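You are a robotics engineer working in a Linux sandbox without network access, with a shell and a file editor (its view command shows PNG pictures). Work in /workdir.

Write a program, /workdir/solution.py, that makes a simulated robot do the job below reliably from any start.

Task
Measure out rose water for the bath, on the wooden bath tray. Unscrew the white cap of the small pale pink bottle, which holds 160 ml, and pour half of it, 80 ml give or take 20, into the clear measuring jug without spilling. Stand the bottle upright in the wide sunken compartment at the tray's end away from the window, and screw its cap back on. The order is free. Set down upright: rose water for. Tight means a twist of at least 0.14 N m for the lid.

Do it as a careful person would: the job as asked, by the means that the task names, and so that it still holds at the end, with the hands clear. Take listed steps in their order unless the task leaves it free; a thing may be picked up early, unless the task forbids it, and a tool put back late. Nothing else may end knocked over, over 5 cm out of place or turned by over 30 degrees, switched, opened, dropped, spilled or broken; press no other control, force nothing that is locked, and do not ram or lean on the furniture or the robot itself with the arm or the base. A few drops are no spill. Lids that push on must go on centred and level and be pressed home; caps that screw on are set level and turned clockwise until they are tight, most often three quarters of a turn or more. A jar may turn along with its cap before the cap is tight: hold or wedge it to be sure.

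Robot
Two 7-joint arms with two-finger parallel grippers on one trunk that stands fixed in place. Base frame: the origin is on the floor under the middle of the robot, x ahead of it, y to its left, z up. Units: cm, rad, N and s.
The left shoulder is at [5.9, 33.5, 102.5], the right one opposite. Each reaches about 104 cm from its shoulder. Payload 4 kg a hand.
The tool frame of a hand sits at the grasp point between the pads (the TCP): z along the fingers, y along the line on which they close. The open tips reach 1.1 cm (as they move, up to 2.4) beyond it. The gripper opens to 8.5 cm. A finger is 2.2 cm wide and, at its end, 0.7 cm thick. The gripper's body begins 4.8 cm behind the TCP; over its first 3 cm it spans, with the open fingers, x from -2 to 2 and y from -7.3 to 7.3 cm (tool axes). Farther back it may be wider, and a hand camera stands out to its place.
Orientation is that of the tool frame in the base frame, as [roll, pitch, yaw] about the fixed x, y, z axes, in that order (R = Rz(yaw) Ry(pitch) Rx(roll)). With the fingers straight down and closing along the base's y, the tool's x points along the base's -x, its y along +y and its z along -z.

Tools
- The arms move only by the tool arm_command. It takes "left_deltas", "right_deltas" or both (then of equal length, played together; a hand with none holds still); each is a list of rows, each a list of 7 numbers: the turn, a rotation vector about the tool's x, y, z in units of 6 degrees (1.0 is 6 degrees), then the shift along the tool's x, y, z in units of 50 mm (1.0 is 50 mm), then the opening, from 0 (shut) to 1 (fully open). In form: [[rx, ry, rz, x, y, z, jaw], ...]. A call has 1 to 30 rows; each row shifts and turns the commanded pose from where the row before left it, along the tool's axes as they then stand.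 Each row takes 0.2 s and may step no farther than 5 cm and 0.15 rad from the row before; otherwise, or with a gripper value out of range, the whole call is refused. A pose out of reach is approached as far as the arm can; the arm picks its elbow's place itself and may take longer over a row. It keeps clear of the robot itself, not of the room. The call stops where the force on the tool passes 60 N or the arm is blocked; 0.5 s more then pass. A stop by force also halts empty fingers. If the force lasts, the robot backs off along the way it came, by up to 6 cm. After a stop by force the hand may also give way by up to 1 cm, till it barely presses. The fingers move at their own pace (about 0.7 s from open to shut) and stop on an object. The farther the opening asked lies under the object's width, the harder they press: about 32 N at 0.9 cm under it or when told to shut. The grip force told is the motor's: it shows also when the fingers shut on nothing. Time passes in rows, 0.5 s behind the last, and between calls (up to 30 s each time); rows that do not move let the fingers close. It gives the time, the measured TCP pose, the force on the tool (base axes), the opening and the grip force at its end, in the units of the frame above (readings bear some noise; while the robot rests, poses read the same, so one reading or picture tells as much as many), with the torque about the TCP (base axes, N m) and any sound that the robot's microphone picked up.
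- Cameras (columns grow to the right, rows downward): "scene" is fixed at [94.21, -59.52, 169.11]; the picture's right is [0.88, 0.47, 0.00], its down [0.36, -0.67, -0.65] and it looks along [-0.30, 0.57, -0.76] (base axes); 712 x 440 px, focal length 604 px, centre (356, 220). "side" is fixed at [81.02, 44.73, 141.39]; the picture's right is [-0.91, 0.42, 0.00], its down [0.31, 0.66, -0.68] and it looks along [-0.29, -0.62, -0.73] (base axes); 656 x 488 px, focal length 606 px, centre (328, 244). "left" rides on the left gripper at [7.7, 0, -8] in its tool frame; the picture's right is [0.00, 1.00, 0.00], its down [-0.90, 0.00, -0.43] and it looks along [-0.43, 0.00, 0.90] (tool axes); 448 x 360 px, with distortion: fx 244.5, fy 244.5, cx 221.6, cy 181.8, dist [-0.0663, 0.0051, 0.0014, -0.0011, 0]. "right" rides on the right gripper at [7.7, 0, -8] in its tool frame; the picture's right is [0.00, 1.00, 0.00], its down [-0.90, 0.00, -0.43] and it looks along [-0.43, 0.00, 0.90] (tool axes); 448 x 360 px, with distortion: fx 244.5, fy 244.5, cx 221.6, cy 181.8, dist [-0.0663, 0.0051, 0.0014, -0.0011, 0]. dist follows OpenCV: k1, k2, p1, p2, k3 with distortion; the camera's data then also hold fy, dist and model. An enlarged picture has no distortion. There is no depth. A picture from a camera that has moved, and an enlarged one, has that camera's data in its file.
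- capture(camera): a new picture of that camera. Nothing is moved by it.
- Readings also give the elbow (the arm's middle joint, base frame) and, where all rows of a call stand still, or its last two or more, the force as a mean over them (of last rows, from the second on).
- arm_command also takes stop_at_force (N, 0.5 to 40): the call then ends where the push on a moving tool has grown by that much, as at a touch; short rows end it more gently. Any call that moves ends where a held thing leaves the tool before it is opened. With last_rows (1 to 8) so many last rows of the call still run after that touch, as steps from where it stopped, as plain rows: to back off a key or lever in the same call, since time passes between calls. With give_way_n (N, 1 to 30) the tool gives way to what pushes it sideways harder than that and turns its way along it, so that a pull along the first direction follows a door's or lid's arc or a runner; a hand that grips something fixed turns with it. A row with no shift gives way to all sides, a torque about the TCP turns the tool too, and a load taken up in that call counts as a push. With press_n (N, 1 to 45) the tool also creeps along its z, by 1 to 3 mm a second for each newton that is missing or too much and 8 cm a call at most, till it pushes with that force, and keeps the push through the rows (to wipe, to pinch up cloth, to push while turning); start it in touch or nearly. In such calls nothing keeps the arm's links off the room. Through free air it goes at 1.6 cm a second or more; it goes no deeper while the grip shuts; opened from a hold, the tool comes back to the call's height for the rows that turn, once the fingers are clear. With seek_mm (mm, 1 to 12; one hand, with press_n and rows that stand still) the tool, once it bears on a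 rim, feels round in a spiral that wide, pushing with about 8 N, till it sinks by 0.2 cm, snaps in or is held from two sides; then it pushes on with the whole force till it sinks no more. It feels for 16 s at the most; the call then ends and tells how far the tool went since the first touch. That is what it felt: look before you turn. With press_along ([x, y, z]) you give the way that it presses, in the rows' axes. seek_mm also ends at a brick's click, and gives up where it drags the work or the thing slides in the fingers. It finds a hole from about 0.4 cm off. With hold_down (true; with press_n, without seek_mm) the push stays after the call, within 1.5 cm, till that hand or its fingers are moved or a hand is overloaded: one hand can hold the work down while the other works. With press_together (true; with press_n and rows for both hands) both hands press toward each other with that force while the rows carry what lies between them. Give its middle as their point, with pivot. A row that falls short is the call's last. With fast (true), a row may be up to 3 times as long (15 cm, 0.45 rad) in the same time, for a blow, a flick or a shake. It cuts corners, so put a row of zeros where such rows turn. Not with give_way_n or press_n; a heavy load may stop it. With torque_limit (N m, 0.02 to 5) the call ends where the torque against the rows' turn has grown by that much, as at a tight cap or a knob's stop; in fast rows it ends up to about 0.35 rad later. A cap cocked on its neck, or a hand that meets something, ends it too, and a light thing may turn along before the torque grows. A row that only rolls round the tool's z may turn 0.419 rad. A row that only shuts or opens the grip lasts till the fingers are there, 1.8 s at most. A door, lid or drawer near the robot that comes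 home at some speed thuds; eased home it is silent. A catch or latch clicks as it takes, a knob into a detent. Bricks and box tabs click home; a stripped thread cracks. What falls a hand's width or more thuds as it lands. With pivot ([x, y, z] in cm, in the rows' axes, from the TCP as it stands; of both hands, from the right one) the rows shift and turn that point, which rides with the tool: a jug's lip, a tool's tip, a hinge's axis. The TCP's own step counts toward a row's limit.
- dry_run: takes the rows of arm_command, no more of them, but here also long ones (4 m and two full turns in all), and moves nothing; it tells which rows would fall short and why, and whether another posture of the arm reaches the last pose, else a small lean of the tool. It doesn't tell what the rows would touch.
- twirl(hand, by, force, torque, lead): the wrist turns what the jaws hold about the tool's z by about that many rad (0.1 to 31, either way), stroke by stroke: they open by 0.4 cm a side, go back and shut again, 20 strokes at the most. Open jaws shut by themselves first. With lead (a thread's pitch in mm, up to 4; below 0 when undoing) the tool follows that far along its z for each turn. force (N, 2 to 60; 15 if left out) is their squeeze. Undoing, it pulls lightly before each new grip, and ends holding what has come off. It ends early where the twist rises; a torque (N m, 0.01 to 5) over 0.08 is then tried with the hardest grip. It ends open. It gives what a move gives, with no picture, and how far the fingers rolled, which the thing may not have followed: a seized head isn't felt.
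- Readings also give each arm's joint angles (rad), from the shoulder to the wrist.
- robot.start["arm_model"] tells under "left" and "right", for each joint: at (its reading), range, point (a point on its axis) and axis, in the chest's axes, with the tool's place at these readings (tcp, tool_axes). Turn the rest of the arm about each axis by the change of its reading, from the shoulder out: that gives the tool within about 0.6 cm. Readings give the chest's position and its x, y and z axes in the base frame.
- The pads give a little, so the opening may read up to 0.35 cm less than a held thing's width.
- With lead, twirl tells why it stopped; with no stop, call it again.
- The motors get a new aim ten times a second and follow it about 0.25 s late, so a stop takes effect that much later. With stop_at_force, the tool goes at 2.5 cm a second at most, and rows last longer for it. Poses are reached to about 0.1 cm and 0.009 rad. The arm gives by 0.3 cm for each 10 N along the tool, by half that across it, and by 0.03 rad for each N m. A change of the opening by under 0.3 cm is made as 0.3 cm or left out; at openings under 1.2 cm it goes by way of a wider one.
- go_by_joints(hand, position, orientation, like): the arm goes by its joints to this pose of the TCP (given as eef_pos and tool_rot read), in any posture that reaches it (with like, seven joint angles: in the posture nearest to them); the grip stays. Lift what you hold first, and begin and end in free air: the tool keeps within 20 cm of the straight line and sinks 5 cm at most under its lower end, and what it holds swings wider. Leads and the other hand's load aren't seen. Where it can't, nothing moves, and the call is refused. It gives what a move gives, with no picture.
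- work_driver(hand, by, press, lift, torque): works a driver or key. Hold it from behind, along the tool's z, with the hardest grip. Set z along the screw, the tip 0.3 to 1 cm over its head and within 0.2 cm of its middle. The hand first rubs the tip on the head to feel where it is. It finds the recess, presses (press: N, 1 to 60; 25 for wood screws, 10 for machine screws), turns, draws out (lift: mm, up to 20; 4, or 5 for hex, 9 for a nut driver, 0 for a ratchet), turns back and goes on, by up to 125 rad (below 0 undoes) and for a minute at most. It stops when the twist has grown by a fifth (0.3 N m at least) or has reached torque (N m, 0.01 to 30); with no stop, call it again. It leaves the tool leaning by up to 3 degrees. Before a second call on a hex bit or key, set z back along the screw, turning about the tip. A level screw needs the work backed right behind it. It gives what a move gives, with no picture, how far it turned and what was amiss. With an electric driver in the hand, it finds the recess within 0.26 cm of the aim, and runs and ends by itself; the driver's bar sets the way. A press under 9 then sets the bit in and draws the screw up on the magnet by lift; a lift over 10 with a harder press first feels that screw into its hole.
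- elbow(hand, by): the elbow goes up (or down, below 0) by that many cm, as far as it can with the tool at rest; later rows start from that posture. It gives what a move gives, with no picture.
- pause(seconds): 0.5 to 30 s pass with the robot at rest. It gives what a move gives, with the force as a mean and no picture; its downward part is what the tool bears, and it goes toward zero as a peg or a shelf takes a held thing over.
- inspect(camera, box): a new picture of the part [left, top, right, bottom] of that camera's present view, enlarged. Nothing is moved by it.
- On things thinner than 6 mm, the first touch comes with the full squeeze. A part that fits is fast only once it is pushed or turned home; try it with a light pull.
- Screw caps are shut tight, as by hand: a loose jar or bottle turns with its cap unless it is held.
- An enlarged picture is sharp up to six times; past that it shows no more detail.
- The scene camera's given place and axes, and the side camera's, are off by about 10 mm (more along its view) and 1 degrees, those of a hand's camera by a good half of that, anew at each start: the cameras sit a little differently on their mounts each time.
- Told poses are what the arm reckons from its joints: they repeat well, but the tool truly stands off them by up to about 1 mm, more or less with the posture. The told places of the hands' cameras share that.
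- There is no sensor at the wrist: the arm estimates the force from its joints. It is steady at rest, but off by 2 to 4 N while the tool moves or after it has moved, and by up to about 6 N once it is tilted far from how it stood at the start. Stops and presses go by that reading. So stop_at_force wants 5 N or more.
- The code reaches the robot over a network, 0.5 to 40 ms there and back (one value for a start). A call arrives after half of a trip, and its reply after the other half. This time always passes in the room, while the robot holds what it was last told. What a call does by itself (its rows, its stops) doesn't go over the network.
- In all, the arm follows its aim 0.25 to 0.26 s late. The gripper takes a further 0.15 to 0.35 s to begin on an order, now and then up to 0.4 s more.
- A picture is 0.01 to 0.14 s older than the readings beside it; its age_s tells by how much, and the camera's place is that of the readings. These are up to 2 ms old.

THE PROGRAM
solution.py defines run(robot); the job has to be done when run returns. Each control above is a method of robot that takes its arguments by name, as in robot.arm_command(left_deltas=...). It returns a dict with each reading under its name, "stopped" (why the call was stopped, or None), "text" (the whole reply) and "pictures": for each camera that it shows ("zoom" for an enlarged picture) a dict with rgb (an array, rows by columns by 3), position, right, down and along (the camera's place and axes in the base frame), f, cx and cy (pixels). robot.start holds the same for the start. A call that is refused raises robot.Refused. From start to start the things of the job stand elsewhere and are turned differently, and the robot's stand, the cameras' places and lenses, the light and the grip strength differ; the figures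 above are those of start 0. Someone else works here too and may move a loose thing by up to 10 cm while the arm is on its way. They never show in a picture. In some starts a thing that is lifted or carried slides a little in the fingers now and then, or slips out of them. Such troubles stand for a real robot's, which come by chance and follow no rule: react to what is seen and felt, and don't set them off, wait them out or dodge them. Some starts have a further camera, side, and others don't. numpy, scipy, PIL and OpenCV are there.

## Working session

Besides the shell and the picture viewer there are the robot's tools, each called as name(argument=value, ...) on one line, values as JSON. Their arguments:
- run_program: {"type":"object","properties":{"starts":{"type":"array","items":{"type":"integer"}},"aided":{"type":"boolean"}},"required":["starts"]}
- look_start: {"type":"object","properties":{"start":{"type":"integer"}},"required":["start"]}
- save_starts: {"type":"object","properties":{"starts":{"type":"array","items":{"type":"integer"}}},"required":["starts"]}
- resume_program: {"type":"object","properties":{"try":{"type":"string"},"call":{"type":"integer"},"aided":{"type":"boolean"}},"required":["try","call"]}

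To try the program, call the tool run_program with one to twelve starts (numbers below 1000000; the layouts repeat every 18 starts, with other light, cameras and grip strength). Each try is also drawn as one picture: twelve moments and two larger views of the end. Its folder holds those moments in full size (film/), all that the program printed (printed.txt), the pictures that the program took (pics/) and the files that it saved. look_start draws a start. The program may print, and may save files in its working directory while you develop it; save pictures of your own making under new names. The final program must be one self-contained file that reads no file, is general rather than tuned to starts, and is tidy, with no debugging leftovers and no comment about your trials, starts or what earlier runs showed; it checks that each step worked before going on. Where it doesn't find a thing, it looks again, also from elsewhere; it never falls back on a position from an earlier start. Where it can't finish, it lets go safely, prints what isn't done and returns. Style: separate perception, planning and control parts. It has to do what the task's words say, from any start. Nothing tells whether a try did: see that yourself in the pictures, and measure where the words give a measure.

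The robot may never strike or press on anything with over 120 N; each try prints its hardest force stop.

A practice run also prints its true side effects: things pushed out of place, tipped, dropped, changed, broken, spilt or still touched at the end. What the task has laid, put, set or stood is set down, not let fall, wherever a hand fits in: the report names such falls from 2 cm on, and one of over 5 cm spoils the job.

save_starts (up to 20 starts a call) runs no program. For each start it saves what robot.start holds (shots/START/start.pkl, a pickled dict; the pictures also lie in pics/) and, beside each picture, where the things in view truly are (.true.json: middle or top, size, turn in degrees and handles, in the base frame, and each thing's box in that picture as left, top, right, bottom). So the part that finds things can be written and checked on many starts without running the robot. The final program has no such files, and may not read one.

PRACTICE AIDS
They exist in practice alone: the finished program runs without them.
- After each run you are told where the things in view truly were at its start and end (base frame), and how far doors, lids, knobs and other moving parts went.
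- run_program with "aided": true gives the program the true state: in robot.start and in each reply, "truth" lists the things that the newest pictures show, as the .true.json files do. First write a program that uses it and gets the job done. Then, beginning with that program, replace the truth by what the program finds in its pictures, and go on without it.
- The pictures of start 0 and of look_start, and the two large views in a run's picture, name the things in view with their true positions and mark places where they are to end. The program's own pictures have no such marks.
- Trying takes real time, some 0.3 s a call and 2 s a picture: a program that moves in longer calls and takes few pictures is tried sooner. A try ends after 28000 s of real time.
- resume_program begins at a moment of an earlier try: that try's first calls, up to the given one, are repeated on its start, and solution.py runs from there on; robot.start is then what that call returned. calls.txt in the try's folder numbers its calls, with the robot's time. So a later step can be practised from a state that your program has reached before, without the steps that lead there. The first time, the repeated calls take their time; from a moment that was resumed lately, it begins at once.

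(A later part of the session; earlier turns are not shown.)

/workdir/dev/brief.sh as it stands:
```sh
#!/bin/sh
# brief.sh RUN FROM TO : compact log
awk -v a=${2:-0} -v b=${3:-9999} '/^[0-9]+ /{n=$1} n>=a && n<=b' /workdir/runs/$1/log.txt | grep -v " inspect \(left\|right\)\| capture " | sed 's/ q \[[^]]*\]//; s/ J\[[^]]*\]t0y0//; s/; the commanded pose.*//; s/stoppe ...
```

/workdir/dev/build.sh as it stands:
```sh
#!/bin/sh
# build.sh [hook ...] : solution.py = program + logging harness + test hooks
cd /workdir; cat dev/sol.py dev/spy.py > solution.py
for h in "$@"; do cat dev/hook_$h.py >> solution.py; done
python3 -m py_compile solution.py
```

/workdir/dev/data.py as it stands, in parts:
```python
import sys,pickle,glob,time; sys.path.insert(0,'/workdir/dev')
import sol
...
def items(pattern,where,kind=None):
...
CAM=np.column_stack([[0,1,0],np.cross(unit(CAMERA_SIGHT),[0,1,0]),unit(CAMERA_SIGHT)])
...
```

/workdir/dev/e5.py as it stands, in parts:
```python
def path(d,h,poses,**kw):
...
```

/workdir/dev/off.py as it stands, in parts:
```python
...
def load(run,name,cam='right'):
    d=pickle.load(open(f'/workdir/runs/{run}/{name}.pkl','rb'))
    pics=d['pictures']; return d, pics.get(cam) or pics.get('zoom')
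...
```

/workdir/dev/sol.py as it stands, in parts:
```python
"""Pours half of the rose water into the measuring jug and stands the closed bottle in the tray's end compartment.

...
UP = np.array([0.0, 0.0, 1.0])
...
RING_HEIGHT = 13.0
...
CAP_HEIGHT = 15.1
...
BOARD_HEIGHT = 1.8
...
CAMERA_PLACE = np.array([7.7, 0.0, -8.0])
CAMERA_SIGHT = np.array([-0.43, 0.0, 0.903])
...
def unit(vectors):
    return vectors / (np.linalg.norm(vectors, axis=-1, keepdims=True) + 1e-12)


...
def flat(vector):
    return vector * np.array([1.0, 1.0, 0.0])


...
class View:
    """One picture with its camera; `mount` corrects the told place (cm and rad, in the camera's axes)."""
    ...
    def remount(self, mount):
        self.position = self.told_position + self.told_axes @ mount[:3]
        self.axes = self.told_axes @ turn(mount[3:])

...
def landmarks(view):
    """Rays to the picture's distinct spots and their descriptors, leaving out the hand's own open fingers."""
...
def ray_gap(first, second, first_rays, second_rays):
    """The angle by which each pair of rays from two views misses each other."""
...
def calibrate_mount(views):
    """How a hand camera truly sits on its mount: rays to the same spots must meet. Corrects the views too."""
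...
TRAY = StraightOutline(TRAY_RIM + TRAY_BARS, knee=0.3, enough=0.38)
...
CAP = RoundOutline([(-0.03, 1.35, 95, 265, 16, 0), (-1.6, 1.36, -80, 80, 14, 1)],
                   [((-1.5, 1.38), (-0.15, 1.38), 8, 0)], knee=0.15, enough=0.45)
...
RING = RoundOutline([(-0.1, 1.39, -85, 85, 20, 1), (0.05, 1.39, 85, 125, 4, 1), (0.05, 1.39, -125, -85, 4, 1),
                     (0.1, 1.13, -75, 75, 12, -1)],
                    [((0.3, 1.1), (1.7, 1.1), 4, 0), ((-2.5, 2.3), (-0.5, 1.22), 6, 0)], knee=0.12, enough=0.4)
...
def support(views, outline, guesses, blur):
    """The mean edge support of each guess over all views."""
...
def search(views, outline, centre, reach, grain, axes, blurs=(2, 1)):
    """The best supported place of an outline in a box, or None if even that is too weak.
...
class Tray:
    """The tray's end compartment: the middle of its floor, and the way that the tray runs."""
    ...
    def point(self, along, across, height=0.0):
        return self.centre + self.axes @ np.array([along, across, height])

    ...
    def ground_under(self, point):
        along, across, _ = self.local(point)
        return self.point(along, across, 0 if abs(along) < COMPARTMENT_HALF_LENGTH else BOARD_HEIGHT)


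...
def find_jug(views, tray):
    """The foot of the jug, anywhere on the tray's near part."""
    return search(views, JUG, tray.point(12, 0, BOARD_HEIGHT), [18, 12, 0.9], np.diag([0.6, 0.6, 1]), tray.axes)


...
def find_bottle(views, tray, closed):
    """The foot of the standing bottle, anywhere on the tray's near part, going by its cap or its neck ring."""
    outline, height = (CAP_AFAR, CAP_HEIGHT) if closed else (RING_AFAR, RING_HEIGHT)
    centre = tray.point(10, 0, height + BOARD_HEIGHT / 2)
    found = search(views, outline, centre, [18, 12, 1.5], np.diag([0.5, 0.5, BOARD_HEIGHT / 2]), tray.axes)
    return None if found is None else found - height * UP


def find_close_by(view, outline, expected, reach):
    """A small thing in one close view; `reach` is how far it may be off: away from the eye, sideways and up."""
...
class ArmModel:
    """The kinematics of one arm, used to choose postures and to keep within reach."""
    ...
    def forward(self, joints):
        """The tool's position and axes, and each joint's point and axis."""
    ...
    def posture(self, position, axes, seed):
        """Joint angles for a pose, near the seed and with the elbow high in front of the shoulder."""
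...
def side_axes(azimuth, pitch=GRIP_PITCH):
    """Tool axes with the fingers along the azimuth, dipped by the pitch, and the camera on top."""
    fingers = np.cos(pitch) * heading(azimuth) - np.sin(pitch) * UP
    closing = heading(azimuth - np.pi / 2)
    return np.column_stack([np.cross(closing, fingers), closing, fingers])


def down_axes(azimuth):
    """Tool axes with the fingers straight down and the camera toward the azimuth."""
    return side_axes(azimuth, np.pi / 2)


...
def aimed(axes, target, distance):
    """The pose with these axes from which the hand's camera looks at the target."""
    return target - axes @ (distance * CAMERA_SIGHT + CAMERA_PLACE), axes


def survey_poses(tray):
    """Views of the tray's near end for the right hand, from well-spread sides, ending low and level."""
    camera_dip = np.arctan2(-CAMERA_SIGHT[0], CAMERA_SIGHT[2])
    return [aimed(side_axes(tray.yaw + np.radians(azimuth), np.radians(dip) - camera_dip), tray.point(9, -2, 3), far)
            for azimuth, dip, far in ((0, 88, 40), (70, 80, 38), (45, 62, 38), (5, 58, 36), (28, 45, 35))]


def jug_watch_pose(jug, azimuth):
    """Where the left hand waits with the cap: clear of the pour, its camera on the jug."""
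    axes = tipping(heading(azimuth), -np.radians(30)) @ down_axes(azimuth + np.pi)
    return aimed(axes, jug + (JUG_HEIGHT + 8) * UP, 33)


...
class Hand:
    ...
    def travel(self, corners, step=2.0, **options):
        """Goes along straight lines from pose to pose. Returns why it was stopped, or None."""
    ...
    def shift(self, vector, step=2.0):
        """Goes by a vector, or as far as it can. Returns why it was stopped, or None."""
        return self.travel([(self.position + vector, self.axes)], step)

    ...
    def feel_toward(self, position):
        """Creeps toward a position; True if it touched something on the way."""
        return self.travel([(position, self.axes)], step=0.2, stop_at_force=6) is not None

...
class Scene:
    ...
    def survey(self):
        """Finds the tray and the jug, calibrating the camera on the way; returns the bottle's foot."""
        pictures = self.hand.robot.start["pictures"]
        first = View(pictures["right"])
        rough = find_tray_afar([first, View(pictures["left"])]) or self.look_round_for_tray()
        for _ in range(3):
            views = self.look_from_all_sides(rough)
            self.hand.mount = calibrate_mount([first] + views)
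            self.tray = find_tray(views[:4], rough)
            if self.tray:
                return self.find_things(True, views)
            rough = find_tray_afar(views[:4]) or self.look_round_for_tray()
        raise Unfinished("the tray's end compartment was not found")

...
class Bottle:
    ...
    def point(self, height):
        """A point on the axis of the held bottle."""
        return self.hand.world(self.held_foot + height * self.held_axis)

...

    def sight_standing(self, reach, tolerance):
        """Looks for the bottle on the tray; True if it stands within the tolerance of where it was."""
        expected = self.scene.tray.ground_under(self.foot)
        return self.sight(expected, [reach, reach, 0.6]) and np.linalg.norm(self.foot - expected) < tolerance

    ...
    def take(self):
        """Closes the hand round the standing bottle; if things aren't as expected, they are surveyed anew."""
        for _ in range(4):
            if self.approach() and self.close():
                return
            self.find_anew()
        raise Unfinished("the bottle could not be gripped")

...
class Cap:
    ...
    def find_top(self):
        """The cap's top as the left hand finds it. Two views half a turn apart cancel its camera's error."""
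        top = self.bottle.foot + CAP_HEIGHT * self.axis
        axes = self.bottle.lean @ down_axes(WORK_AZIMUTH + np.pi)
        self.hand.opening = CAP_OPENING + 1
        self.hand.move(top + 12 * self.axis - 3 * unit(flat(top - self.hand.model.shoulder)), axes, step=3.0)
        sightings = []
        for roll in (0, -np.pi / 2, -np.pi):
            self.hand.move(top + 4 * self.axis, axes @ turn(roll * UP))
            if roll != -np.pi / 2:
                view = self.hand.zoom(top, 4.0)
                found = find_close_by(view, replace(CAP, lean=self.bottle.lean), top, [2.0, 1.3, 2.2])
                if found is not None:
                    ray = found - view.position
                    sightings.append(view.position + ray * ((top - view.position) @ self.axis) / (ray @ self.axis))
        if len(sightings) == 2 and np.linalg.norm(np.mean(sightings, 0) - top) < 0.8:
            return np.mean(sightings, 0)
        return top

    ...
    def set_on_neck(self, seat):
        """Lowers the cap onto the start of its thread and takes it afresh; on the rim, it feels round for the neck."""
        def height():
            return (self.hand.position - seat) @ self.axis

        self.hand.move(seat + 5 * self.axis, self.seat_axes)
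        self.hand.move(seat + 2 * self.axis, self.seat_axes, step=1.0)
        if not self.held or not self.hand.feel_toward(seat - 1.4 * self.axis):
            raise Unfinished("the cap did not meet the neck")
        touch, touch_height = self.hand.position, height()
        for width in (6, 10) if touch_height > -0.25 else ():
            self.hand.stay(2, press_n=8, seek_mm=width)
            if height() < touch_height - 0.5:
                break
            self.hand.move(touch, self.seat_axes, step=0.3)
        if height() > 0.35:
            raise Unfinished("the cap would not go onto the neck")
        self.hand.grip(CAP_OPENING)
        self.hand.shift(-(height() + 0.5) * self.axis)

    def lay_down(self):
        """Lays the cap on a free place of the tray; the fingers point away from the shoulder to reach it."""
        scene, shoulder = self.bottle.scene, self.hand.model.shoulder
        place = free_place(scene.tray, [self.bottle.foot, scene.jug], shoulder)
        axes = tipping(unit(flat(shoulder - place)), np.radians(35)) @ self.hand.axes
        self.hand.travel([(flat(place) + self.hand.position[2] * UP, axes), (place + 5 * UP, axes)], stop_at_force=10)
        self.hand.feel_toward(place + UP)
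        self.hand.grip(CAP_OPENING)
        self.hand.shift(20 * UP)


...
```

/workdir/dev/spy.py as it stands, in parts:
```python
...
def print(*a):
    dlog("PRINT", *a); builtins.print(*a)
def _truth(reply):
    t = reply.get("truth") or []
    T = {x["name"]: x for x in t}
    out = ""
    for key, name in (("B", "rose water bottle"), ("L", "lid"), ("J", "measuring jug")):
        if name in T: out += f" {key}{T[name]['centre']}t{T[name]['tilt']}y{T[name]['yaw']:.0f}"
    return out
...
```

View /tmp/v.png

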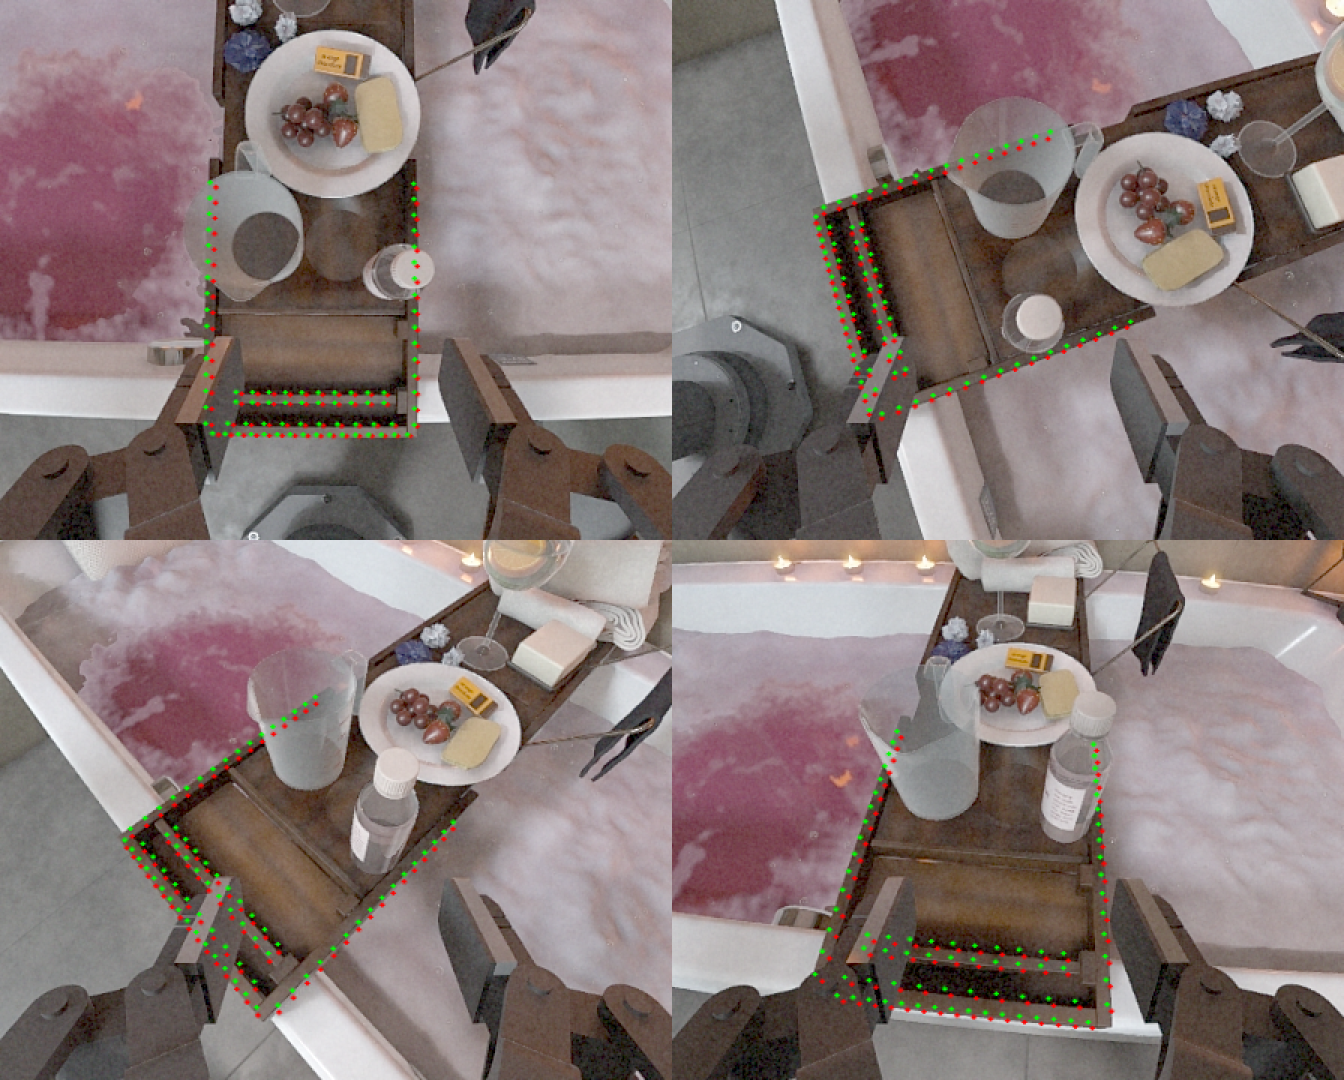

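```bash
cd /workdir; cat > /tmp/t7.py <<'EOF'
import sys,re; sys.path.insert(0,'/workdir/dev')
from data import *
for run in ['021_start114','019_start45','018_start45','017_start21','017_start24','017_start31','014_start13']:
    g=list(items(run,'look_from_all_sides'))[:4]
    A=[d for d in items(run,'approach')][0]
    views=[d['view'] for d in g]
    for v in views: v.remount(A['mount'])
    st=pickle.load(open(f'/workdir/runs/{run}/p000.pkl','rb')); T={t['name']:t for t in st['truth']}
    c=[t for n,t in T.items() if 'compartment' in n][0]; C=np.array(c.get('top') or c['centre'])
    tray=Tray(*A['tray'])
    print(run,tray.centre-C)
    for dz in (-0.9,-0.6,-0.3,0,0.3):
        f=search(views,replace(TRAY,enough=0),np.array([*tray.centre[:2],C[2]+dz,tray.yaw]),[1.5,1.4,0,0.06],np.diag([0.5,0.7,1,0.03]),np.eye(4))
        print('    ',dz,f-[*C,0],support(views,TRAY,f[None],1))
EOF
cat > /tmp/t8.py <<'EOF'
import sys,re; sys.path.insert(0,'/workdir/dev')
from data import *
rows=[]
for pat in ['021_*','019_*','018_*','017_start2[0-5]']:
  for d in items(pat,'sight_standing'):
    if 'rose water bottle' not in d['T']: continue
    B=np.array(d['T']['rose water bottle']['centre'])-[0,0,7.4]
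    if np.linalg.norm((d['foot']-B)[:2])>3 or 'approach' not in d['where']: continue
    tray=Tray(*d['tray']); O,h=(CAP,CAP_HEIGHT) if d['closed'] else (RING,RING_HEIGHT)
    e=tray.ground_under(d['foot'])+h*UP; row=[]
    for r in (0.6,1.0,1.4):
        f=find_close_by(d['view'],replace(O,enough=0),e,[3,3,r]); row+=[np.linalg.norm((f-B)[:2]),support([d['view']],O,f[None],1)[0]]
    rows.append(row)
    if max(row[0::2])>0.6: print(d['name'],np.array(row))
rows=np.array(rows); print(len(rows),rows.mean(0),rows.max(0),rows.min(0))
EOF
python3 /tmp/t7.py > /tmp/o7 & python3 /tmp/t8.py; wait; cat /tmp/o7
```

```text
021_start114:015 [2.24 0.48 0.63 0.71 0.63 0.71]
021_start114:032 [1.26 0.48 0.61 0.7  0.61 0.7 ]
021_start114:034 [0.41 0.41 0.64 0.66 0.64 0.66]
021_start114:049 [0.89 0.48 0.46 0.65 0.46 0.65]
021_start114:051 [2.19 0.45 0.59 0.68 0.59 0.68]
021_start114:068 [2.33 0.46 0.57 0.68 0.57 0.68]
019_start35:012 [0.63 0.66 0.63 0.66 0.63 0.66]
019_start45:012 [0.78 0.69 0.78 0.69 0.78 0.69]
019_start45:015 [0.96 0.66 0.96 0.66 0.96 0.66]
019_start45:017 [1.06 0.58 1.06 0.58 1.06 0.58]
018_start33:027 [0.73 0.66 0.73 0.66 0.73 0.66]
48 [0.46 0.6  0.35 0.64 0.35 0.64] [2.33 0.71 1.06 0.71 1.06 0.71] [0.05 0.41 0.05 0.52 0.05 0.52]
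021_start114 [-0.39 -0.47 -0.62]
     -0.9 [-0.42 -0.47 -0.9   0.  ] [0.48]
     -0.6 [-0.39 -0.47 -0.6  -0.  ] [0.5]
     -0.3 [-0.36 -0.53 -0.3  -0.  ] [0.48]
     0 [-0.34 -0.22  0.   -0.  ] [0.44]
     0.3 [-0.28 -0.2   0.3  -0.  ] [0.44]
019_start45 [ 0.61 -0.23 -0.75]
     -0.9 [ 0.61 -0.21 -0.9   0.02] [0.49]
     -0.6 [ 0.62 -0.23 -0.6   0.02] [0.5]
     -0.3 [ 0.64 -0.25 -0.3   0.01] [0.48]
     0 [ 0.66 -0.28  0.    0.01] [0.43]
     0.3 [0.7  0.1  0.3  0.01] [0.38]
018_start45 [ 0.27 -0.32 -0.34]
     -0.9 [ 0.23 -0.36 -0.9   0.02] [0.48]
     -0.6 [ 0.25 -0.3  -0.6   0.02] [0.51]
     -0.3 [ 0.27 -0.32 -0.3   0.02] [0.52]
     0 [ 0.28 -0.34  0.    0.02] [0.5]
     0.3 [ 0.36 -0.34  0.3   0.02] [0.46]
017_start21 [ 0.06 -0.14 -0.25]
     -0.9 [ 0.02 -0.18 -0.9   0.  ] [0.5]
     -0.6 [ 0.03 -0.14 -0.6   0.  ] [0.53]
     -0.3 [ 0.06 -0.14 -0.3   0.  ] [0.55]
     0 [ 0.08 -0.14  0.    0.  ] [0.54]
     0.3 [ 0.16 -0.18  0.3   0.  ] [0.51]
017_start24 [-0.02 -0.04 -0.25]
     -0.9 [-0.05  0.04 -0.9   0.01] [0.46]
     -0.6 [-0.03  0.   -0.6   0.01] [0.5]
     -0.3 [-0.02 -0.02 -0.3   0.01] [0.52]
     0 [ 0.   -0.09  0.    0.01] [0.51]
     0.3 [ 0.03 -0.09  0.3   0.  ] [0.47]
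017_start31 [-0.2  -0.05  0.09]
     -0.9 [-0.3  -0.38 -0.9   0.  ] [0.53]
     -0.6 [-0.25 -0.45 -0.6   0.  ] [0.54]
     -0.3 [-0.23 -0.05 -0.3   0.  ] [0.52]
     0 [-0.2  -0.03  0.    0.  ] [0.54]
     0.3 [-0.19 -0.08  0.3  -0.  ] [0.53]
014_start13 [ 0.   -0.11 -0.19]
     -0.9 [-0.02 -0.5  -0.9   0.  ] [0.48]
     -0.6 [-0.02 -0.06 -0.6   0.  ] [0.52]
     -0.3 [ 0.   -0.11 -0.3   0.  ] [0.55]
     0 [ 0.03 -0.11  0.    0.  ] [0.54]
     0.3 [ 0.03 -0.13  0.3  -0.  ] [0.51]
```

```bash
cd /workdir; grep -m1 "  mount" runs/01[89]_start45/log.txt runs/01[56]_start1/log.txt runs/021_*/log.txt runs/01[34]_start*/log.txt | sed 's/log.txt: *//' ; sed -n 1,60p dev/off.py; python3 -c "
import pickle; m=pickle.load(open('/workdir/dev/mounts.pkl','rb')); print(type(m), list(m)[:5])"; dev/brief.sh 019_start45 11 40 170 | sed 's/ F \[[^]]*\]//; s/ L\[.*//'
```

```text
runs/018_start45/mount [-0.17 -0.07  1.04] [-0.47 -0.9  -0.85]
runs/019_start45/mount [-0.38 -0.21  1.88] [-0.63 -0.56 -0.45]
runs/015_start1/mount [-0.41  0.4  -0.09] [ 0.54 -0.07  0.15]
runs/016_start1/mount [-0.37  0.31 -0.13] [ 0.48 -0.11  0.09]
runs/021_start109/mount [0.07 0.09 0.34] [0.17 0.09 0.39]
runs/021_start114/mount [-0.3   0.12 -0.57] [ 0.83  0.22 -0.2 ]
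runs/013_start4/mount [-0.45 -0.48  0.34] [-0.14  0.36 -0.07]
runs/013_start9/mount [0.26 0.14 0.15] [-0.25 -0.11  0.62]
runs/014_start10/mount [-0.61 -0.41  0.31] [-0.13  0.26  0.09]
runs/014_start11/mount [ 0.1   0.06 -0.16] [ 0.04 -0.18  0.01]
runs/014_start12/mount [-0.1  -0.35  0.08] [ 0.26  0.1  -0.11]
runs/014_start13/mount [-0.54  0.53  0.13] [ 0.14 -0.6  -0.4 ]
runs/014_start14/mount [ 0.32 -0.43  0.29] [-0.    0.35  0.39]
runs/014_start16/mount [0.09 0.4  0.67] [ 0.13 -0.28 -0.32]
runs/014_start17/mount [-0.06 -0.17 -0.22] [-0.24 -0.25 -0.31]
runs/014_start18/mount [0.25 0.66 0.79] [-0.52 -0.36 -0.15]
runs/014_start19/mount [-0.21  0.52  0.64] [-0.14 -0.49 -0.53]
runs/014_start3/mount [-0.7   0.34 -0.9 ] [0.08 0.17 0.3 ]
runs/014_start5/mount [ 0.05 -0.21  0.97] [ 0.12 -0.2   0.1 ]
runs/014_start6/mount [ 0.21 -0.26 -0.02] [ 0.68  0.44 -0.51]
import numpy as np, cv2, pickle, glob, time
from scipy.spatial.transform import Rotation as Rot
from scipy.optimize import least_squares
np.set_printoptions(precision=3, suppress=True, linewidth=200)
def rpy2R(r): return Rot.from_euler('xyz', r).as_matrix()
def load(run,name,cam='right'):
    d=pickle.load(open(f'/workdir/runs/{run}/{name}.pkl','rb'))
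    pics=d['pictures']; return d, pics.get(cam) or pics.get('zoom')
def truth(d): return {t['name']:t for t in d['truth']}
Rotation=Rot
def turn(w): return Rot.from_rotvec(w).as_matrix()
def unit(v): return v/(np.linalg.norm(v,axis=-1,keepdims=True)+1e-12)
UP=np.array([0,0,1.])
exec(open('/workdir/dev/p_view.py').read())
def rectify(view,origin,eu,ev,ur,vr,res=40,gamma=0.7,grid=1):
    u=np.arange(ur[0],ur[1],1/res);v=np.arange(vr[1],vr[0],-1/res)
    P=np.array(origin)+u[None,:,None]*np.array(eu)+v[:,None,None]*np.array(ev)
    q=view.project(P).astype(np.float32)
    im=cv2.remap(view.rgb,q[...,0],q[...,1],cv2.INTER_CUBIC)
    im=np.ascontiguousarray((255*(im/255.)**gamma).astype(np.uint8)[...,::-1])
    for a in np.arange(np.ceil(ur[0]),ur[1],grid):
        x=int(round((a-ur[0])*res)); cv2.line(im,(x,0),(x,8),(0,255,0),1); cv2.putText(im,f'{a:g}',(x-6,20),0,0.35,(0,255,255),1)
        for b in np.arange(np.ceil(vr[0]),vr[1],grid):
            y=int(round((vr[1]-b)*res)); im[max(y-1,0):y+1,max(x-1,0):x+1]=(0,255,0)
    for b in np.arange(np.ceil(vr[0]),vr[1],grid):
        y=int(round((vr[1]-b)*res)); cv2.line(im,(0,y),(8,y),(0,255,0),1); cv2.putText(im,f'{b:g}',(9,y+4),0,0.35,(0,255,255),1)
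    return im
def draw(view,outline,g,scale=1,im=None,col=(0,255,0),gamma=0.7):
    if im is None:
        im=cv2.resize((255*(view.rgb/255.)**gamma).astype(np.uint8)[...,::-1],None,fx=scale,fy=scale,interpolation=cv2.INTER_CUBIC)
    P,T,S=outline(np.array(g,float)[None],view.position)
    for q in view.project(P[0]):
        q=(q+0.5)*scale-0.5
        if np.abs(q).max()<5000: cv2.circle(im,(int(q[0]*16),int(q[1]*16)),14,col,-1,cv2.LINE_AA,4)
    return im
<class 'dict'> ['008_start0', '008_start1', '008_start2', '008_start3', '008_start4']
11 t42.7 take>approach>move right [75.28, -16.05, 67.8] w 6.65  B[85.6, -10.2, 66.2]t0y-80
    search CAP [86.33 -9.91 73.51] off [0.7  0.16 0.36] score 0.69  0.4s
    search JUG [85.45  0.79 58.36] off [ 0.69  0.19 -0.25] score 0.46  0.2s
14 t44.7 take>approach>move right [81.17, -12.83, 66.84] w 6.6  B[85.6, -10.2, 66.2]t0y-80
    search CAP [86.51 -9.87 73.49] off [0.18 0.03 0.34] score 0.66  0.3s
16 t46.5 take>approach>move right [86.53, -9.94, 66.05] w 6.65  B[85.6, -10.2, 66.2]t0y-80
    search CAP [86.61 -9.86 73.53] off [0.1  0.01 0.38] score 0.58  0.3s
18 t47.8 take>close>move right [86.61, -9.79, 66.13] w 6.65  B[85.6, -10.2, 66.2]t0y-80
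19 t49.4 take>close>grip>stay right [86.63, -9.79, 66.18] w 4.73  B[85.7, -10.4, 66.2]t0y-80
    search CAP [ 86.77 -10.03  73.48] off [ 0.16 -0.17  0.33] score 0.61  0.2s
    level 10.500000000000007 163 ml
22 t50.7 stand_at>carry>lift_to>bring right [86.64, -9.89, 67.77] w 4.73  B[85.7, -10.5, 67.8]t1y-80
    search CAP [ 86.81 -10.18  75.07] off [ 0.09 -0.11 -0.  ] score 0.58  0.4s
24 t55.3 stand_at>carry>bring right [73.18, 1.09, 67.77] w 4.73  B[72.2, 0.5, 67.7]t0y-80
    search CAP [73.25  0.85 75.04] off [-0.12  0.11 -0.03] score 0.64  0.4s
26 t56.9 stand_at>set_down>lower>bring right [73.16, 1.04, 67.97] w 4.73  B[72.3, 0.4, 67.9]t0y-80
    search CAP [73.35  0.85 75.24] off [0.1  0.04 0.  ] score 0.59  0.3s
28 t58.0 stand_at>set_down>lower>bring right [73.21, 0.93, 67.78] w 4.73  B[72.3, 0.3, 67.8]t1y-80
29 t62.8 stand_at>set_down>lower>feel_toward right [73.14, 0.99, 64.44] w 4.68  B[72.2, 0.4, 64.4]t0y-80
    search CAP [73.34  0.82 71.73] off [-0.05 -0.07  0.01] score 0.60  0.3s
31 t64.3 stand_at>set_down>grip>stay right [73.15, 0.99, 64.43] w 6.65  B[72.2, 0.4, 64.4]t0y-80
32 t65.6 stand_at>set_down>stay right [73.15, 0.99, 64.44] w 6.65  B[72.2, 0.4, 64.4]t0y-80
    search CAP [73.22  0.82 71.73] off [-0.11  0.01  0.38] score 0.62  0.3s
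34 t66.7 stand_at>set_down>close>move right [73.26, 0.75, 64.36] w 6.65  B[72.2, 0.4, 64.4]t0y-80
35 t68.5 stand_at>set_down>close>grip>stay right [73.25, 0.75, 64.35] w 4.73  B[72.4, 0.2, 64.4]t0y-80
    search CAP [73.51  0.62 71.71] off [ 0.29 -0.21  0.36] score 0.58  0.2s
37 t69.5 tip>move right [72.76, 0.94, 64.46] w 4.73  B[71.9, 0.4, 64.5]t3y-80
    search CAP [72.53  0.94 71.87] off [-0.06 -0.1   0.05] score 0.64  0.2s
39 t72.0 unscrew>take_off>find_top>move left [69.13, 2.5, 83.94] w 5.83  B[71.9, 0.4, 64.5]t3y-80
40 t73.6 unscrew>take_off>find_top>move left [72.29, 1.05, 75.83] w 5.83  B[71.9, 0.4, 64.5]t3y-80
```

```bash
cd /workdir; cat > /tmp/t9.py <<'EOF'
import sys,re; sys.path.insert(0,'/workdir/dev')
from data import *
def pairs_of(views):
    seen=[(v,*landmarks(v)) for v in views]; pairs=[]
    for index,(first,fr,fm) in enumerate(seen):
        for j,(second,sr,sm) in enumerate(seen[:index]):
            like=fm@sm.T; partner=like.argmax(1)
            un=np.sqrt(np.maximum(2-2*np.partition(like,-2,axis=1)[:,-2:],0))
            good=(like.argmax(0)[partner]==np.arange(len(partner)))&(un[:,1]<0.85*un[:,0])
            good&=np.abs(ray_gap(first,second,fr,sr[partner]))<0.06
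            pairs.append((index,j,first,second,fr[good],sr[partner[good]]))
    return pairs
for run in ['019_start45','018_start45','021_start114','017_start21']:
    st=pickle.load(open(f'/workdir/runs/{run}/p000.pkl','rb'))
    views=[View(st['pictures']['right'])]+[View(d['pictures']['right']) for d in list(items(run,'look_from_all_sides'))[:5]]
    P=pairs_of(views); m=calibrate_mount(views)
    print(run,m[:3],np.degrees(m[3:]))
    print('  ',' '.join(f"{j}-{i}:{(np.abs(g:=ray_gap(*p))<0.004).sum()}/{len(g)}({1000*np.median(g) if len(g) else 0:.1f})" for i,j,*p in P))
EOF
python3 /tmp/t9.py
```

```text
019_start45 [-0.38 -0.21  1.88] [-0.63 -0.56 -0.45]
   0-1:9/12(-0.8) 0-2:2/7(-4.5) 1-2:74/101(0.3) 0-3:16/22(-0.1) 1-3:23/36(-2.1) 2-3:45/75(-2.4) 0-4:8/20(0.3) 1-4:31/60(-0.3) 2-4:26/40(-1.0) 3-4:34/60(-0.2) 0-5:7/17(-1.9) 1-5:8/21(1.5) 2-5:8/24(-3.0) 3-5:39/56(0.0) 4-5:20/49(0.8)
018_start45 [-0.17 -0.07  1.04] [-0.47 -0.9  -0.85]
   0-1:6/12(0.3) 0-2:1/9(-4.2) 1-2:71/91(-0.0) 0-3:10/25(-1.8) 1-3:24/39(-1.2) 2-3:43/66(-1.9) 0-4:8/18(-0.6) 1-4:28/45(-0.6) 2-4:23/32(-1.6) 3-4:35/58(-0.1) 0-5:8/15(0.1) 1-5:5/13(1.6) 2-5:7/15(-1.9) 3-5:48/64(0.3) 4-5:28/44(1.0)
021_start114 [-0.3   0.12 -0.57] [ 0.83  0.22 -0.2 ]
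   0-1:7/17(-4.6) 0-2:2/5(-4.9) 1-2:66/85(-0.0) 0-3:14/19(-0.6) 1-3:31/39(-0.6) 2-3:51/77(-0.6) 0-4:10/16(0.4) 1-4:47/56(-0.1) 2-4:30/46(-0.3) 3-4:56/75(0.7) 0-5:6/15(-0.4) 1-5:7/15(-0.2) 2-5:9/24(1.3) 3-5:67/79(0.3) 4-5:29/50(-0.6)
017_start21 [-0.3   0.11  1.1 ] [-0.64  0.39  0.02]
   0-1:13/22(-0.1) 0-2:7/16(2.0) 1-2:116/137(0.2) 0-3:28/41(-0.3) 1-3:39/50(0.1) 2-3:79/101(0.2) 0-4:31/36(-0.3) 1-4:58/72(0.0) 2-4:32/46(0.1) 3-4:79/101(-0.5) 0-5:27/41(-0.4) 1-5:12/22(0.4) 2-5:13/22(-0.4) 3-5:71/89(0.1) 4-5:46/68(0.4)
```

```bash
cd /workdir; cat > /tmp/t10.py <<'EOF'
import sys; sys.path.insert(0,'/workdir/dev')
from data import *
rng=np.random.default_rng(0)
tray=Tray(np.array([68.,1,57]),0.0)
dip0=np.arctan2(-CAMERA_SIGHT[0],CAMERA_SIGHT[2])
def pose(az,dip,far,al=9,ac=-2): return aimed(side_axes(np.radians(az),np.radians(dip)-dip0),tray.point(al,ac,3),far)
class V:
    def __init__(s,p):
        s.told_position=p[0]+p[1]@CAMERA_PLACE; s.told_axes=p[1]@CAM; s.remount(np.zeros(6))
    remount=View.remount
PTS=np.vstack([rng.uniform([58,-11,58],[125,13,62],(500,3)),rng.uniform([88,-10,59],[104,6,63],(400,3)),rng.uniform([55,-50,50],[130,50,56],(200,3)),rng.uniform([125,-40,60],[140,40,110],(100,3))])
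def vis(v):
    l=(PTS-v.position)@v.axes; x,y=l[:,0]/l[:,2],l[:,1]/l[:,2]
    return (l[:,2]>5)&(np.abs(x)<0.95)&(y>-0.75)&(y<0.35),l
def trial(poses,N=60):
    out=[]
    for _ in range(N):
        told=[V(p) for p in poses]; true=[V(p) for p in poses]
        for v in true: v.remount(np.append(rng.normal(0,0.04,3),rng.normal(0,0.0008,3)))
        L=[vis(v) for v in true]; pairs=[]
        for i in range(len(poses)):
            for j in range(i):
                a,b=unit(PTS-true[i].position),unit(PTS-true[j].position); ang=np.degrees(np.arccos((a*b).sum(1).clip(-1,1)))
                sc=np.abs(np.log(L[i][1][:,2].clip(1)/L[j][1][:,2].clip(1)))
                g=L[i][0]&L[j][0]&(rng.random(len(PTS))<0.2*np.exp(-(ang/25)**2-sc/0.3))
                pairs.append((told[i],told[j],*[unit(unit(L[k][1][g])+rng.normal(0,0.0018,(g.sum(),3))) for k in (i,j)]))
        sp=np.array([1,1,1,.02,.02,.02])
        def res(m):
            for v in told: v.remount(m)
            return np.concatenate([ray_gap(*p)/0.002 for p in pairs]+[m/sp])
        out.append(least_squares(res,np.zeros(6),x_scale=sp).x)
    o=np.array(out); return np.append(o[:,:3].std(0),np.degrees(o[:,3:].std(0))),sum(len(p[2]) for p in pairs)
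start=(np.array([51.6,-17,103.7]),down_axes(np.pi))
start=(start[0],np.diag([-1.,1,-1]))
base=[start]+[pose(*a) for a in ((0,88,40),(70,80,38),(45,62,38),(5,58,36),(28,45,35))]
C={'base':[],
 'high':[pose(0,88,58)],
 'right4':[pose(5,58,36,9,-18)],
 'fwd top':[pose(0,88,40,24,-2)],
 'far5':[pose(28,45,52)],
 'near':[pose(20,60,26,20,-2)],
 'right4+high':[pose(5,58,36,9,-18),pose(0,88,58)],
 'right top+far':[pose(0,88,40,9,-16),pose(20,60,54)],
 'right top+ahead':[pose(0,88,40,9,-16),pose(20,45,42,30,0)],
 'ahead':[pose(20,45,42,30,0)],
 'ahead far':[pose(10,40,60,35,0)],
 'ahead far+right top':[pose(10,40,60,35,0),pose(0,88,40,9,-16)],
 'ahead far+fwd top':[pose(10,40,60,35,0),pose(0,88,40,24,-2)],
}
for k,v in C.items(): print(k.ljust(22),*trial(base+v),[p[0] for p in v])
EOF
python3 /tmp/t10.py
```

```text
base                   [0.1  0.16 0.41 0.17 0.12 0.36] 811 []
high                   [0.11 0.15 0.31 0.14 0.11 0.26] 976 [array([ 71.83,  -1.  , 107.32])]
right4                 [0.1  0.15 0.19 0.13 0.1  0.2 ] 1231 [array([ 60.59, -18.44,  79.74])]
fwd top                [0.09 0.15 0.29 0.14 0.1  0.25] 998 [array([87.46, -1.  , 89.33])]
far5                   [0.13 0.13 0.28 0.15 0.16 0.39] 1014 [array([ 48.91, -15.93,  86.84])]
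near                   [0.09 0.14 0.21 0.14 0.1  0.22] 1003 [array([77.87, -4.69, 71.64])]
right4+high            [0.08 0.15 0.2  0.14 0.1  0.21] 1463 [array([ 60.59, -18.44,  79.74]), array([ 71.83,  -1.  , 107.32])]
right top+far          [0.1  0.15 0.24 0.15 0.1  0.2 ] 1504 [array([ 72.46, -15.  ,  89.33]), array([53.71, -9.48, 95.89])]
right top+ahead        [0.09 0.13 0.14 0.12 0.11 0.14] 1716 [array([ 72.46, -15.  ,  89.33]), array([74.75, -7.46, 79.77])]
ahead                  [0.09 0.12 0.16 0.12 0.11 0.17] 1257 [array([74.75, -7.46, 79.77])]
ahead far              [0.1  0.17 0.15 0.16 0.1  0.2 ] 1172 [array([63.45, -5.97, 89.11])]
ahead far+right top    [0.09 0.13 0.14 0.14 0.08 0.13] 1533 [array([63.45, -5.97, 89.11]), array([ 72.46, -15.  ,  89.33])]
ahead far+fwd top      [0.11 0.13 0.17 0.13 0.1  0.17] 1301 [array([63.45, -5.97, 89.11]), array([87.46, -1.  , 89.33])]
```

```bash
cd /workdir; python3 - <<'EOF'
s=open('/tmp/t10.py').read()
s=s[:s.index("C={")]+'''
C={'r4+af':[pose(5,58,36,9,-16),pose(10,40,60,35,0)],
 'r4+af2':[pose(5,58,36,9,-16),pose(12,46,52,33,0)],
 'r4+af3':[pose(5,58,36,9,-16),pose(15,50,50,32,0)],
 'r4b+af3':[pose(10,66,40,11,-16),pose(15,48,50,33,0)],
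}
for k,v in C.items(): print(k.ljust(22),*trial(base+v),[p[0] for p in v])
st=pickle.load(open('/workdir/runs/017_start20/p000.pkl','rb')); M=ArmModel(st,'right'); print(M.ranges.T)
for c in ([63,6],[63,-4],[68,1],[73,-4],[73,6]):
    tray=Tray(np.array([*c,57.]),0.0)
    for a in ((10,66,40,11,-16),(15,48,50,33,0),(5,58,36,9,-16),(28,45,35)):
        p,A=pose(*a); q=M.posture(p,A,[0.2, 1.0, -0.1, 1.5, 0.0, -0.9 - 1.2 * A[2, 2], 0.1]); t,_,P,_=M.forward(q)
        print(c,a,p,q,round(np.linalg.norm(t-p),2),'elbow',P[3])
'''
exec(s)
EOF
```

```text
r4+af                  [0.08 0.14 0.13 0.15 0.09 0.15] 1718 [array([ 60.59, -16.44,  79.74]), array([63.45, -5.97, 89.11])]
r4+af2                 [0.09 0.14 0.13 0.14 0.1  0.12] 1826 [array([ 60.59, -16.44,  79.74]), array([70.35, -5.52, 87.39])]
r4+af3                 [0.1  0.12 0.17 0.12 0.1  0.14] 1801 [array([ 60.59, -16.44,  79.74]), array([72.89, -6.26, 87.98])]
r4b+af3                [0.09 0.13 0.15 0.11 0.1  0.16] 1840 [array([ 64.03, -17.64,  85.5 ]), array([72.97, -6.51, 86.98])]
[[-3.05 -2.2  -3.05  0.03 -3.05 -2.04 -3.05]
 [ 3.05  2.2   3.05  2.53  3.05  2.04  3.05]]
[63, 6] (10, 66, 40, 11, -16) [ 59.03 -12.64  85.5 ] [ 0.16  0.72 -0.46  2.2  -0.68 -0.77  0.54] 0.0 elbow [ 33.18 -29.2  134.35]
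[63, 6] (15, 48, 50, 33, 0) [67.97 -1.51 86.98] [ 0.34  0.95 -0.4   1.94 -0.48 -1.03  0.45] 0.0 elbow [ 38.29 -22.3  127.22]
[63, 6] (5, 58, 36, 9, -16) [ 55.59 -11.44  79.74] [ 0.38  0.99 -0.4   2.31 -0.64 -1.28  0.23] 0.0 elbow [ 38.78 -20.51 125.68]
[63, 6] (28, 45, 35) [54.53 -5.29 74.82] [ 0.34  1.34 -0.23  2.28  0.01 -1.69  0.24] 0.0 elbow [ 44.71 -19.76 112.27]
[63, -4] (10, 66, 40, 11, -16) [ 59.03 -22.64  85.5 ] [ 0.04  0.65 -0.22  2.32 -0.18 -0.69  0.21] 0.0 elbow [ 31.18 -32.51 136.16]
[63, -4] (15, 48, 50, 33, 0) [ 67.97 -11.51  86.98] [ 0.19  0.89 -0.27  2.11 -0.2  -1.05  0.26] 0.0 elbow [ 38.13 -27.41 129.04]
[63, -4] (5, 58, 36, 9, -16) [ 55.59 -21.44  79.74] [ 0.2   0.99 -0.22  2.47 -0.31 -1.34  0.1 ] 0.0 elbow [ 40.45 -26.63 125.75]
[63, -4] (28, 45, 35) [ 54.53 -15.29  74.82] [ 0.11  1.37 -0.06  2.38  0.33 -1.79  0.26] 0.0 elbow [ 47.05 -29.07 110.75]
[68, 1] (10, 66, 40, 11, -16) [ 64.03 -17.64  85.5 ] [ 0.09  0.71 -0.3   2.12 -0.43 -0.59  0.42] 0.0 elbow [ 33.06 -31.02 134.62]
[68, 1] (15, 48, 50, 33, 0) [72.97 -6.51 86.98] [ 0.24  0.94 -0.3   1.88 -0.31 -0.9   0.36] 0.0 elbow [ 38.99 -25.38 127.43]
[68, 1] (5, 58, 36, 9, -16) [ 60.59 -16.44  79.74] [ 0.24  0.96 -0.29  2.26 -0.44 -1.15  0.22] 0.0 elbow [ 39.48 -25.3  126.74]
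[68, 1] (28, 45, 35) [ 59.53 -10.29  74.82] [ 0.19  1.29 -0.14  2.22  0.2  -1.56  0.21] 0.0 elbow [ 45.75 -25.78 114.19]
[73, -4] (10, 66, 40, 11, -16) [ 69.03 -22.64  85.5 ] [ 0.05  0.72 -0.14  2.   -0.11 -0.45  0.18] 0.0 elbow [ 33.7  -32.07 134.11]
[73, -4] (15, 48, 50, 33, 0) [ 77.97 -11.51  86.98] [ 0.17  0.95 -0.21  1.79 -0.13 -0.77  0.24] 0.0 elbow [ 39.72 -27.81 127.07]
[73, -4] (5, 58, 36, 9, -16) [ 65.59 -21.44  79.74] [ 0.14  0.94 -0.17  2.17 -0.24 -0.99  0.17] 0.0 elbow [ 39.63 -28.89 127.4 ]
[73, -4] (28, 45, 35) [ 64.53 -15.29  74.82] [ 0.08  1.25 -0.05  2.11  0.36 -1.42  0.13] 0.0 elbow [ 45.82 -30.44 115.78]
[73, 6] (10, 66, 40, 11, -16) [ 69.03 -12.64  85.5 ] [ 0.16  0.78 -0.33  1.91 -0.69 -0.52  0.66] 0.0 elbow [ 35.14 -28.94 132.53]
[73, 6] (15, 48, 50, 33, 0) [77.97 -1.51 86.98] [ 0.3   1.01 -0.32  1.64 -0.43 -0.76  0.5 ] 0.0 elbow [ 40.08 -23.   125.01]
[73, 6] (5, 58, 36, 9, -16) [ 65.59 -11.44  79.74] [ 0.29  0.98 -0.33  2.04 -0.56 -0.99  0.36] 0.0 elbow [ 39.48 -23.74 126.19]
[73, 6] (28, 45, 35) [64.53 -5.29 74.82] [ 0.25  1.25 -0.19  2.03  0.11 -1.34  0.2 ] 0.0 elbow [ 44.79 -23.53 115.7 ]
```

```bash
cd /workdir; python3 - <<'EOF'
p='dev/sol.py'; s=open(p).read()
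old=s[s.index("def survey_poses("):s.index("def jug_watch_pose(")]
new='''def survey_poses(tray):
    """Views for the right hand: four round the tray's near end, two elsewhere that tell the scale, and a low one."""
    camera_dip = np.arctan2(-CAMERA_SIGHT[0], CAMERA_SIGHT[2])
    views = ((0, 88, 40, 9, -2), (70, 80, 38, 9, -2), (45, 62, 38, 9, -2), (5, 58, 36, 9, -2),
             (10, 66, 40, 11, -16), (15, 48, 50, 33, 0), (28, 45, 35, 9, -2))
    return [aimed(side_axes(tray.yaw + np.radians(azimuth), np.radians(dip) - camera_dip),
                  tray.point(along, across, 3), distance) for azimuth, dip, distance, along, across in views]


'''
s=s.replace(old,new)
def rep(a,b):
    global s
    assert s.count(a)==1,a
    s=s.replace(a,b)
rep("[18, 12, 0.9], np.diag([0.6, 0.6, 1]), tray.axes)","[18, 12, 1.2], np.diag([0.6, 0.6, 1]), tray.axes)")
rep("[18, 12, 1.5], np.diag([0.5, 0.5, BOARD_HEIGHT / 2])","[18, 12, 2.0], np.diag([0.5, 0.5, BOARD_HEIGHT / 2])")
rep("[reach, reach, 0.6])","[reach, reach, 1.2])")
rep("np.mean(sightings, 0) - top) < 0.8","np.mean(sightings, 0) - top) < 1.2")
rep("feel_toward(seat - 1.4 * self.axis)","feel_toward(seat - 2.4 * self.axis)")
rep("for width in (6, 10) if touch_height > -0.25 else ():","for width in (6, 10) if touch_height > -0.25 else (6,):")
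rep('''        """Lowers the cap onto the start of its thread and takes it afresh; on the rim, it feels round for the neck."""''',
    '''        """Lowers the cap till it bears, feels round in case that is on the rim, and lets it rest on its thread."""''')
rep('''        self.hand.travel([(flat(place) + self.hand.position[2] * UP, axes), (place + 5 * UP, axes)], stop_at_force=10)
''','''        self.hand.shift(max(place[2] + 30 - self.hand.position[2], 0) * UP)
        self.hand.travel([(flat(place) + self.hand.position[2] * UP, axes), (place + 5 * UP, axes)], stop_at_force=10)
''')
open(p,'w').write(s)
EOF
dev/build.sh
```

```text
(no output)
```

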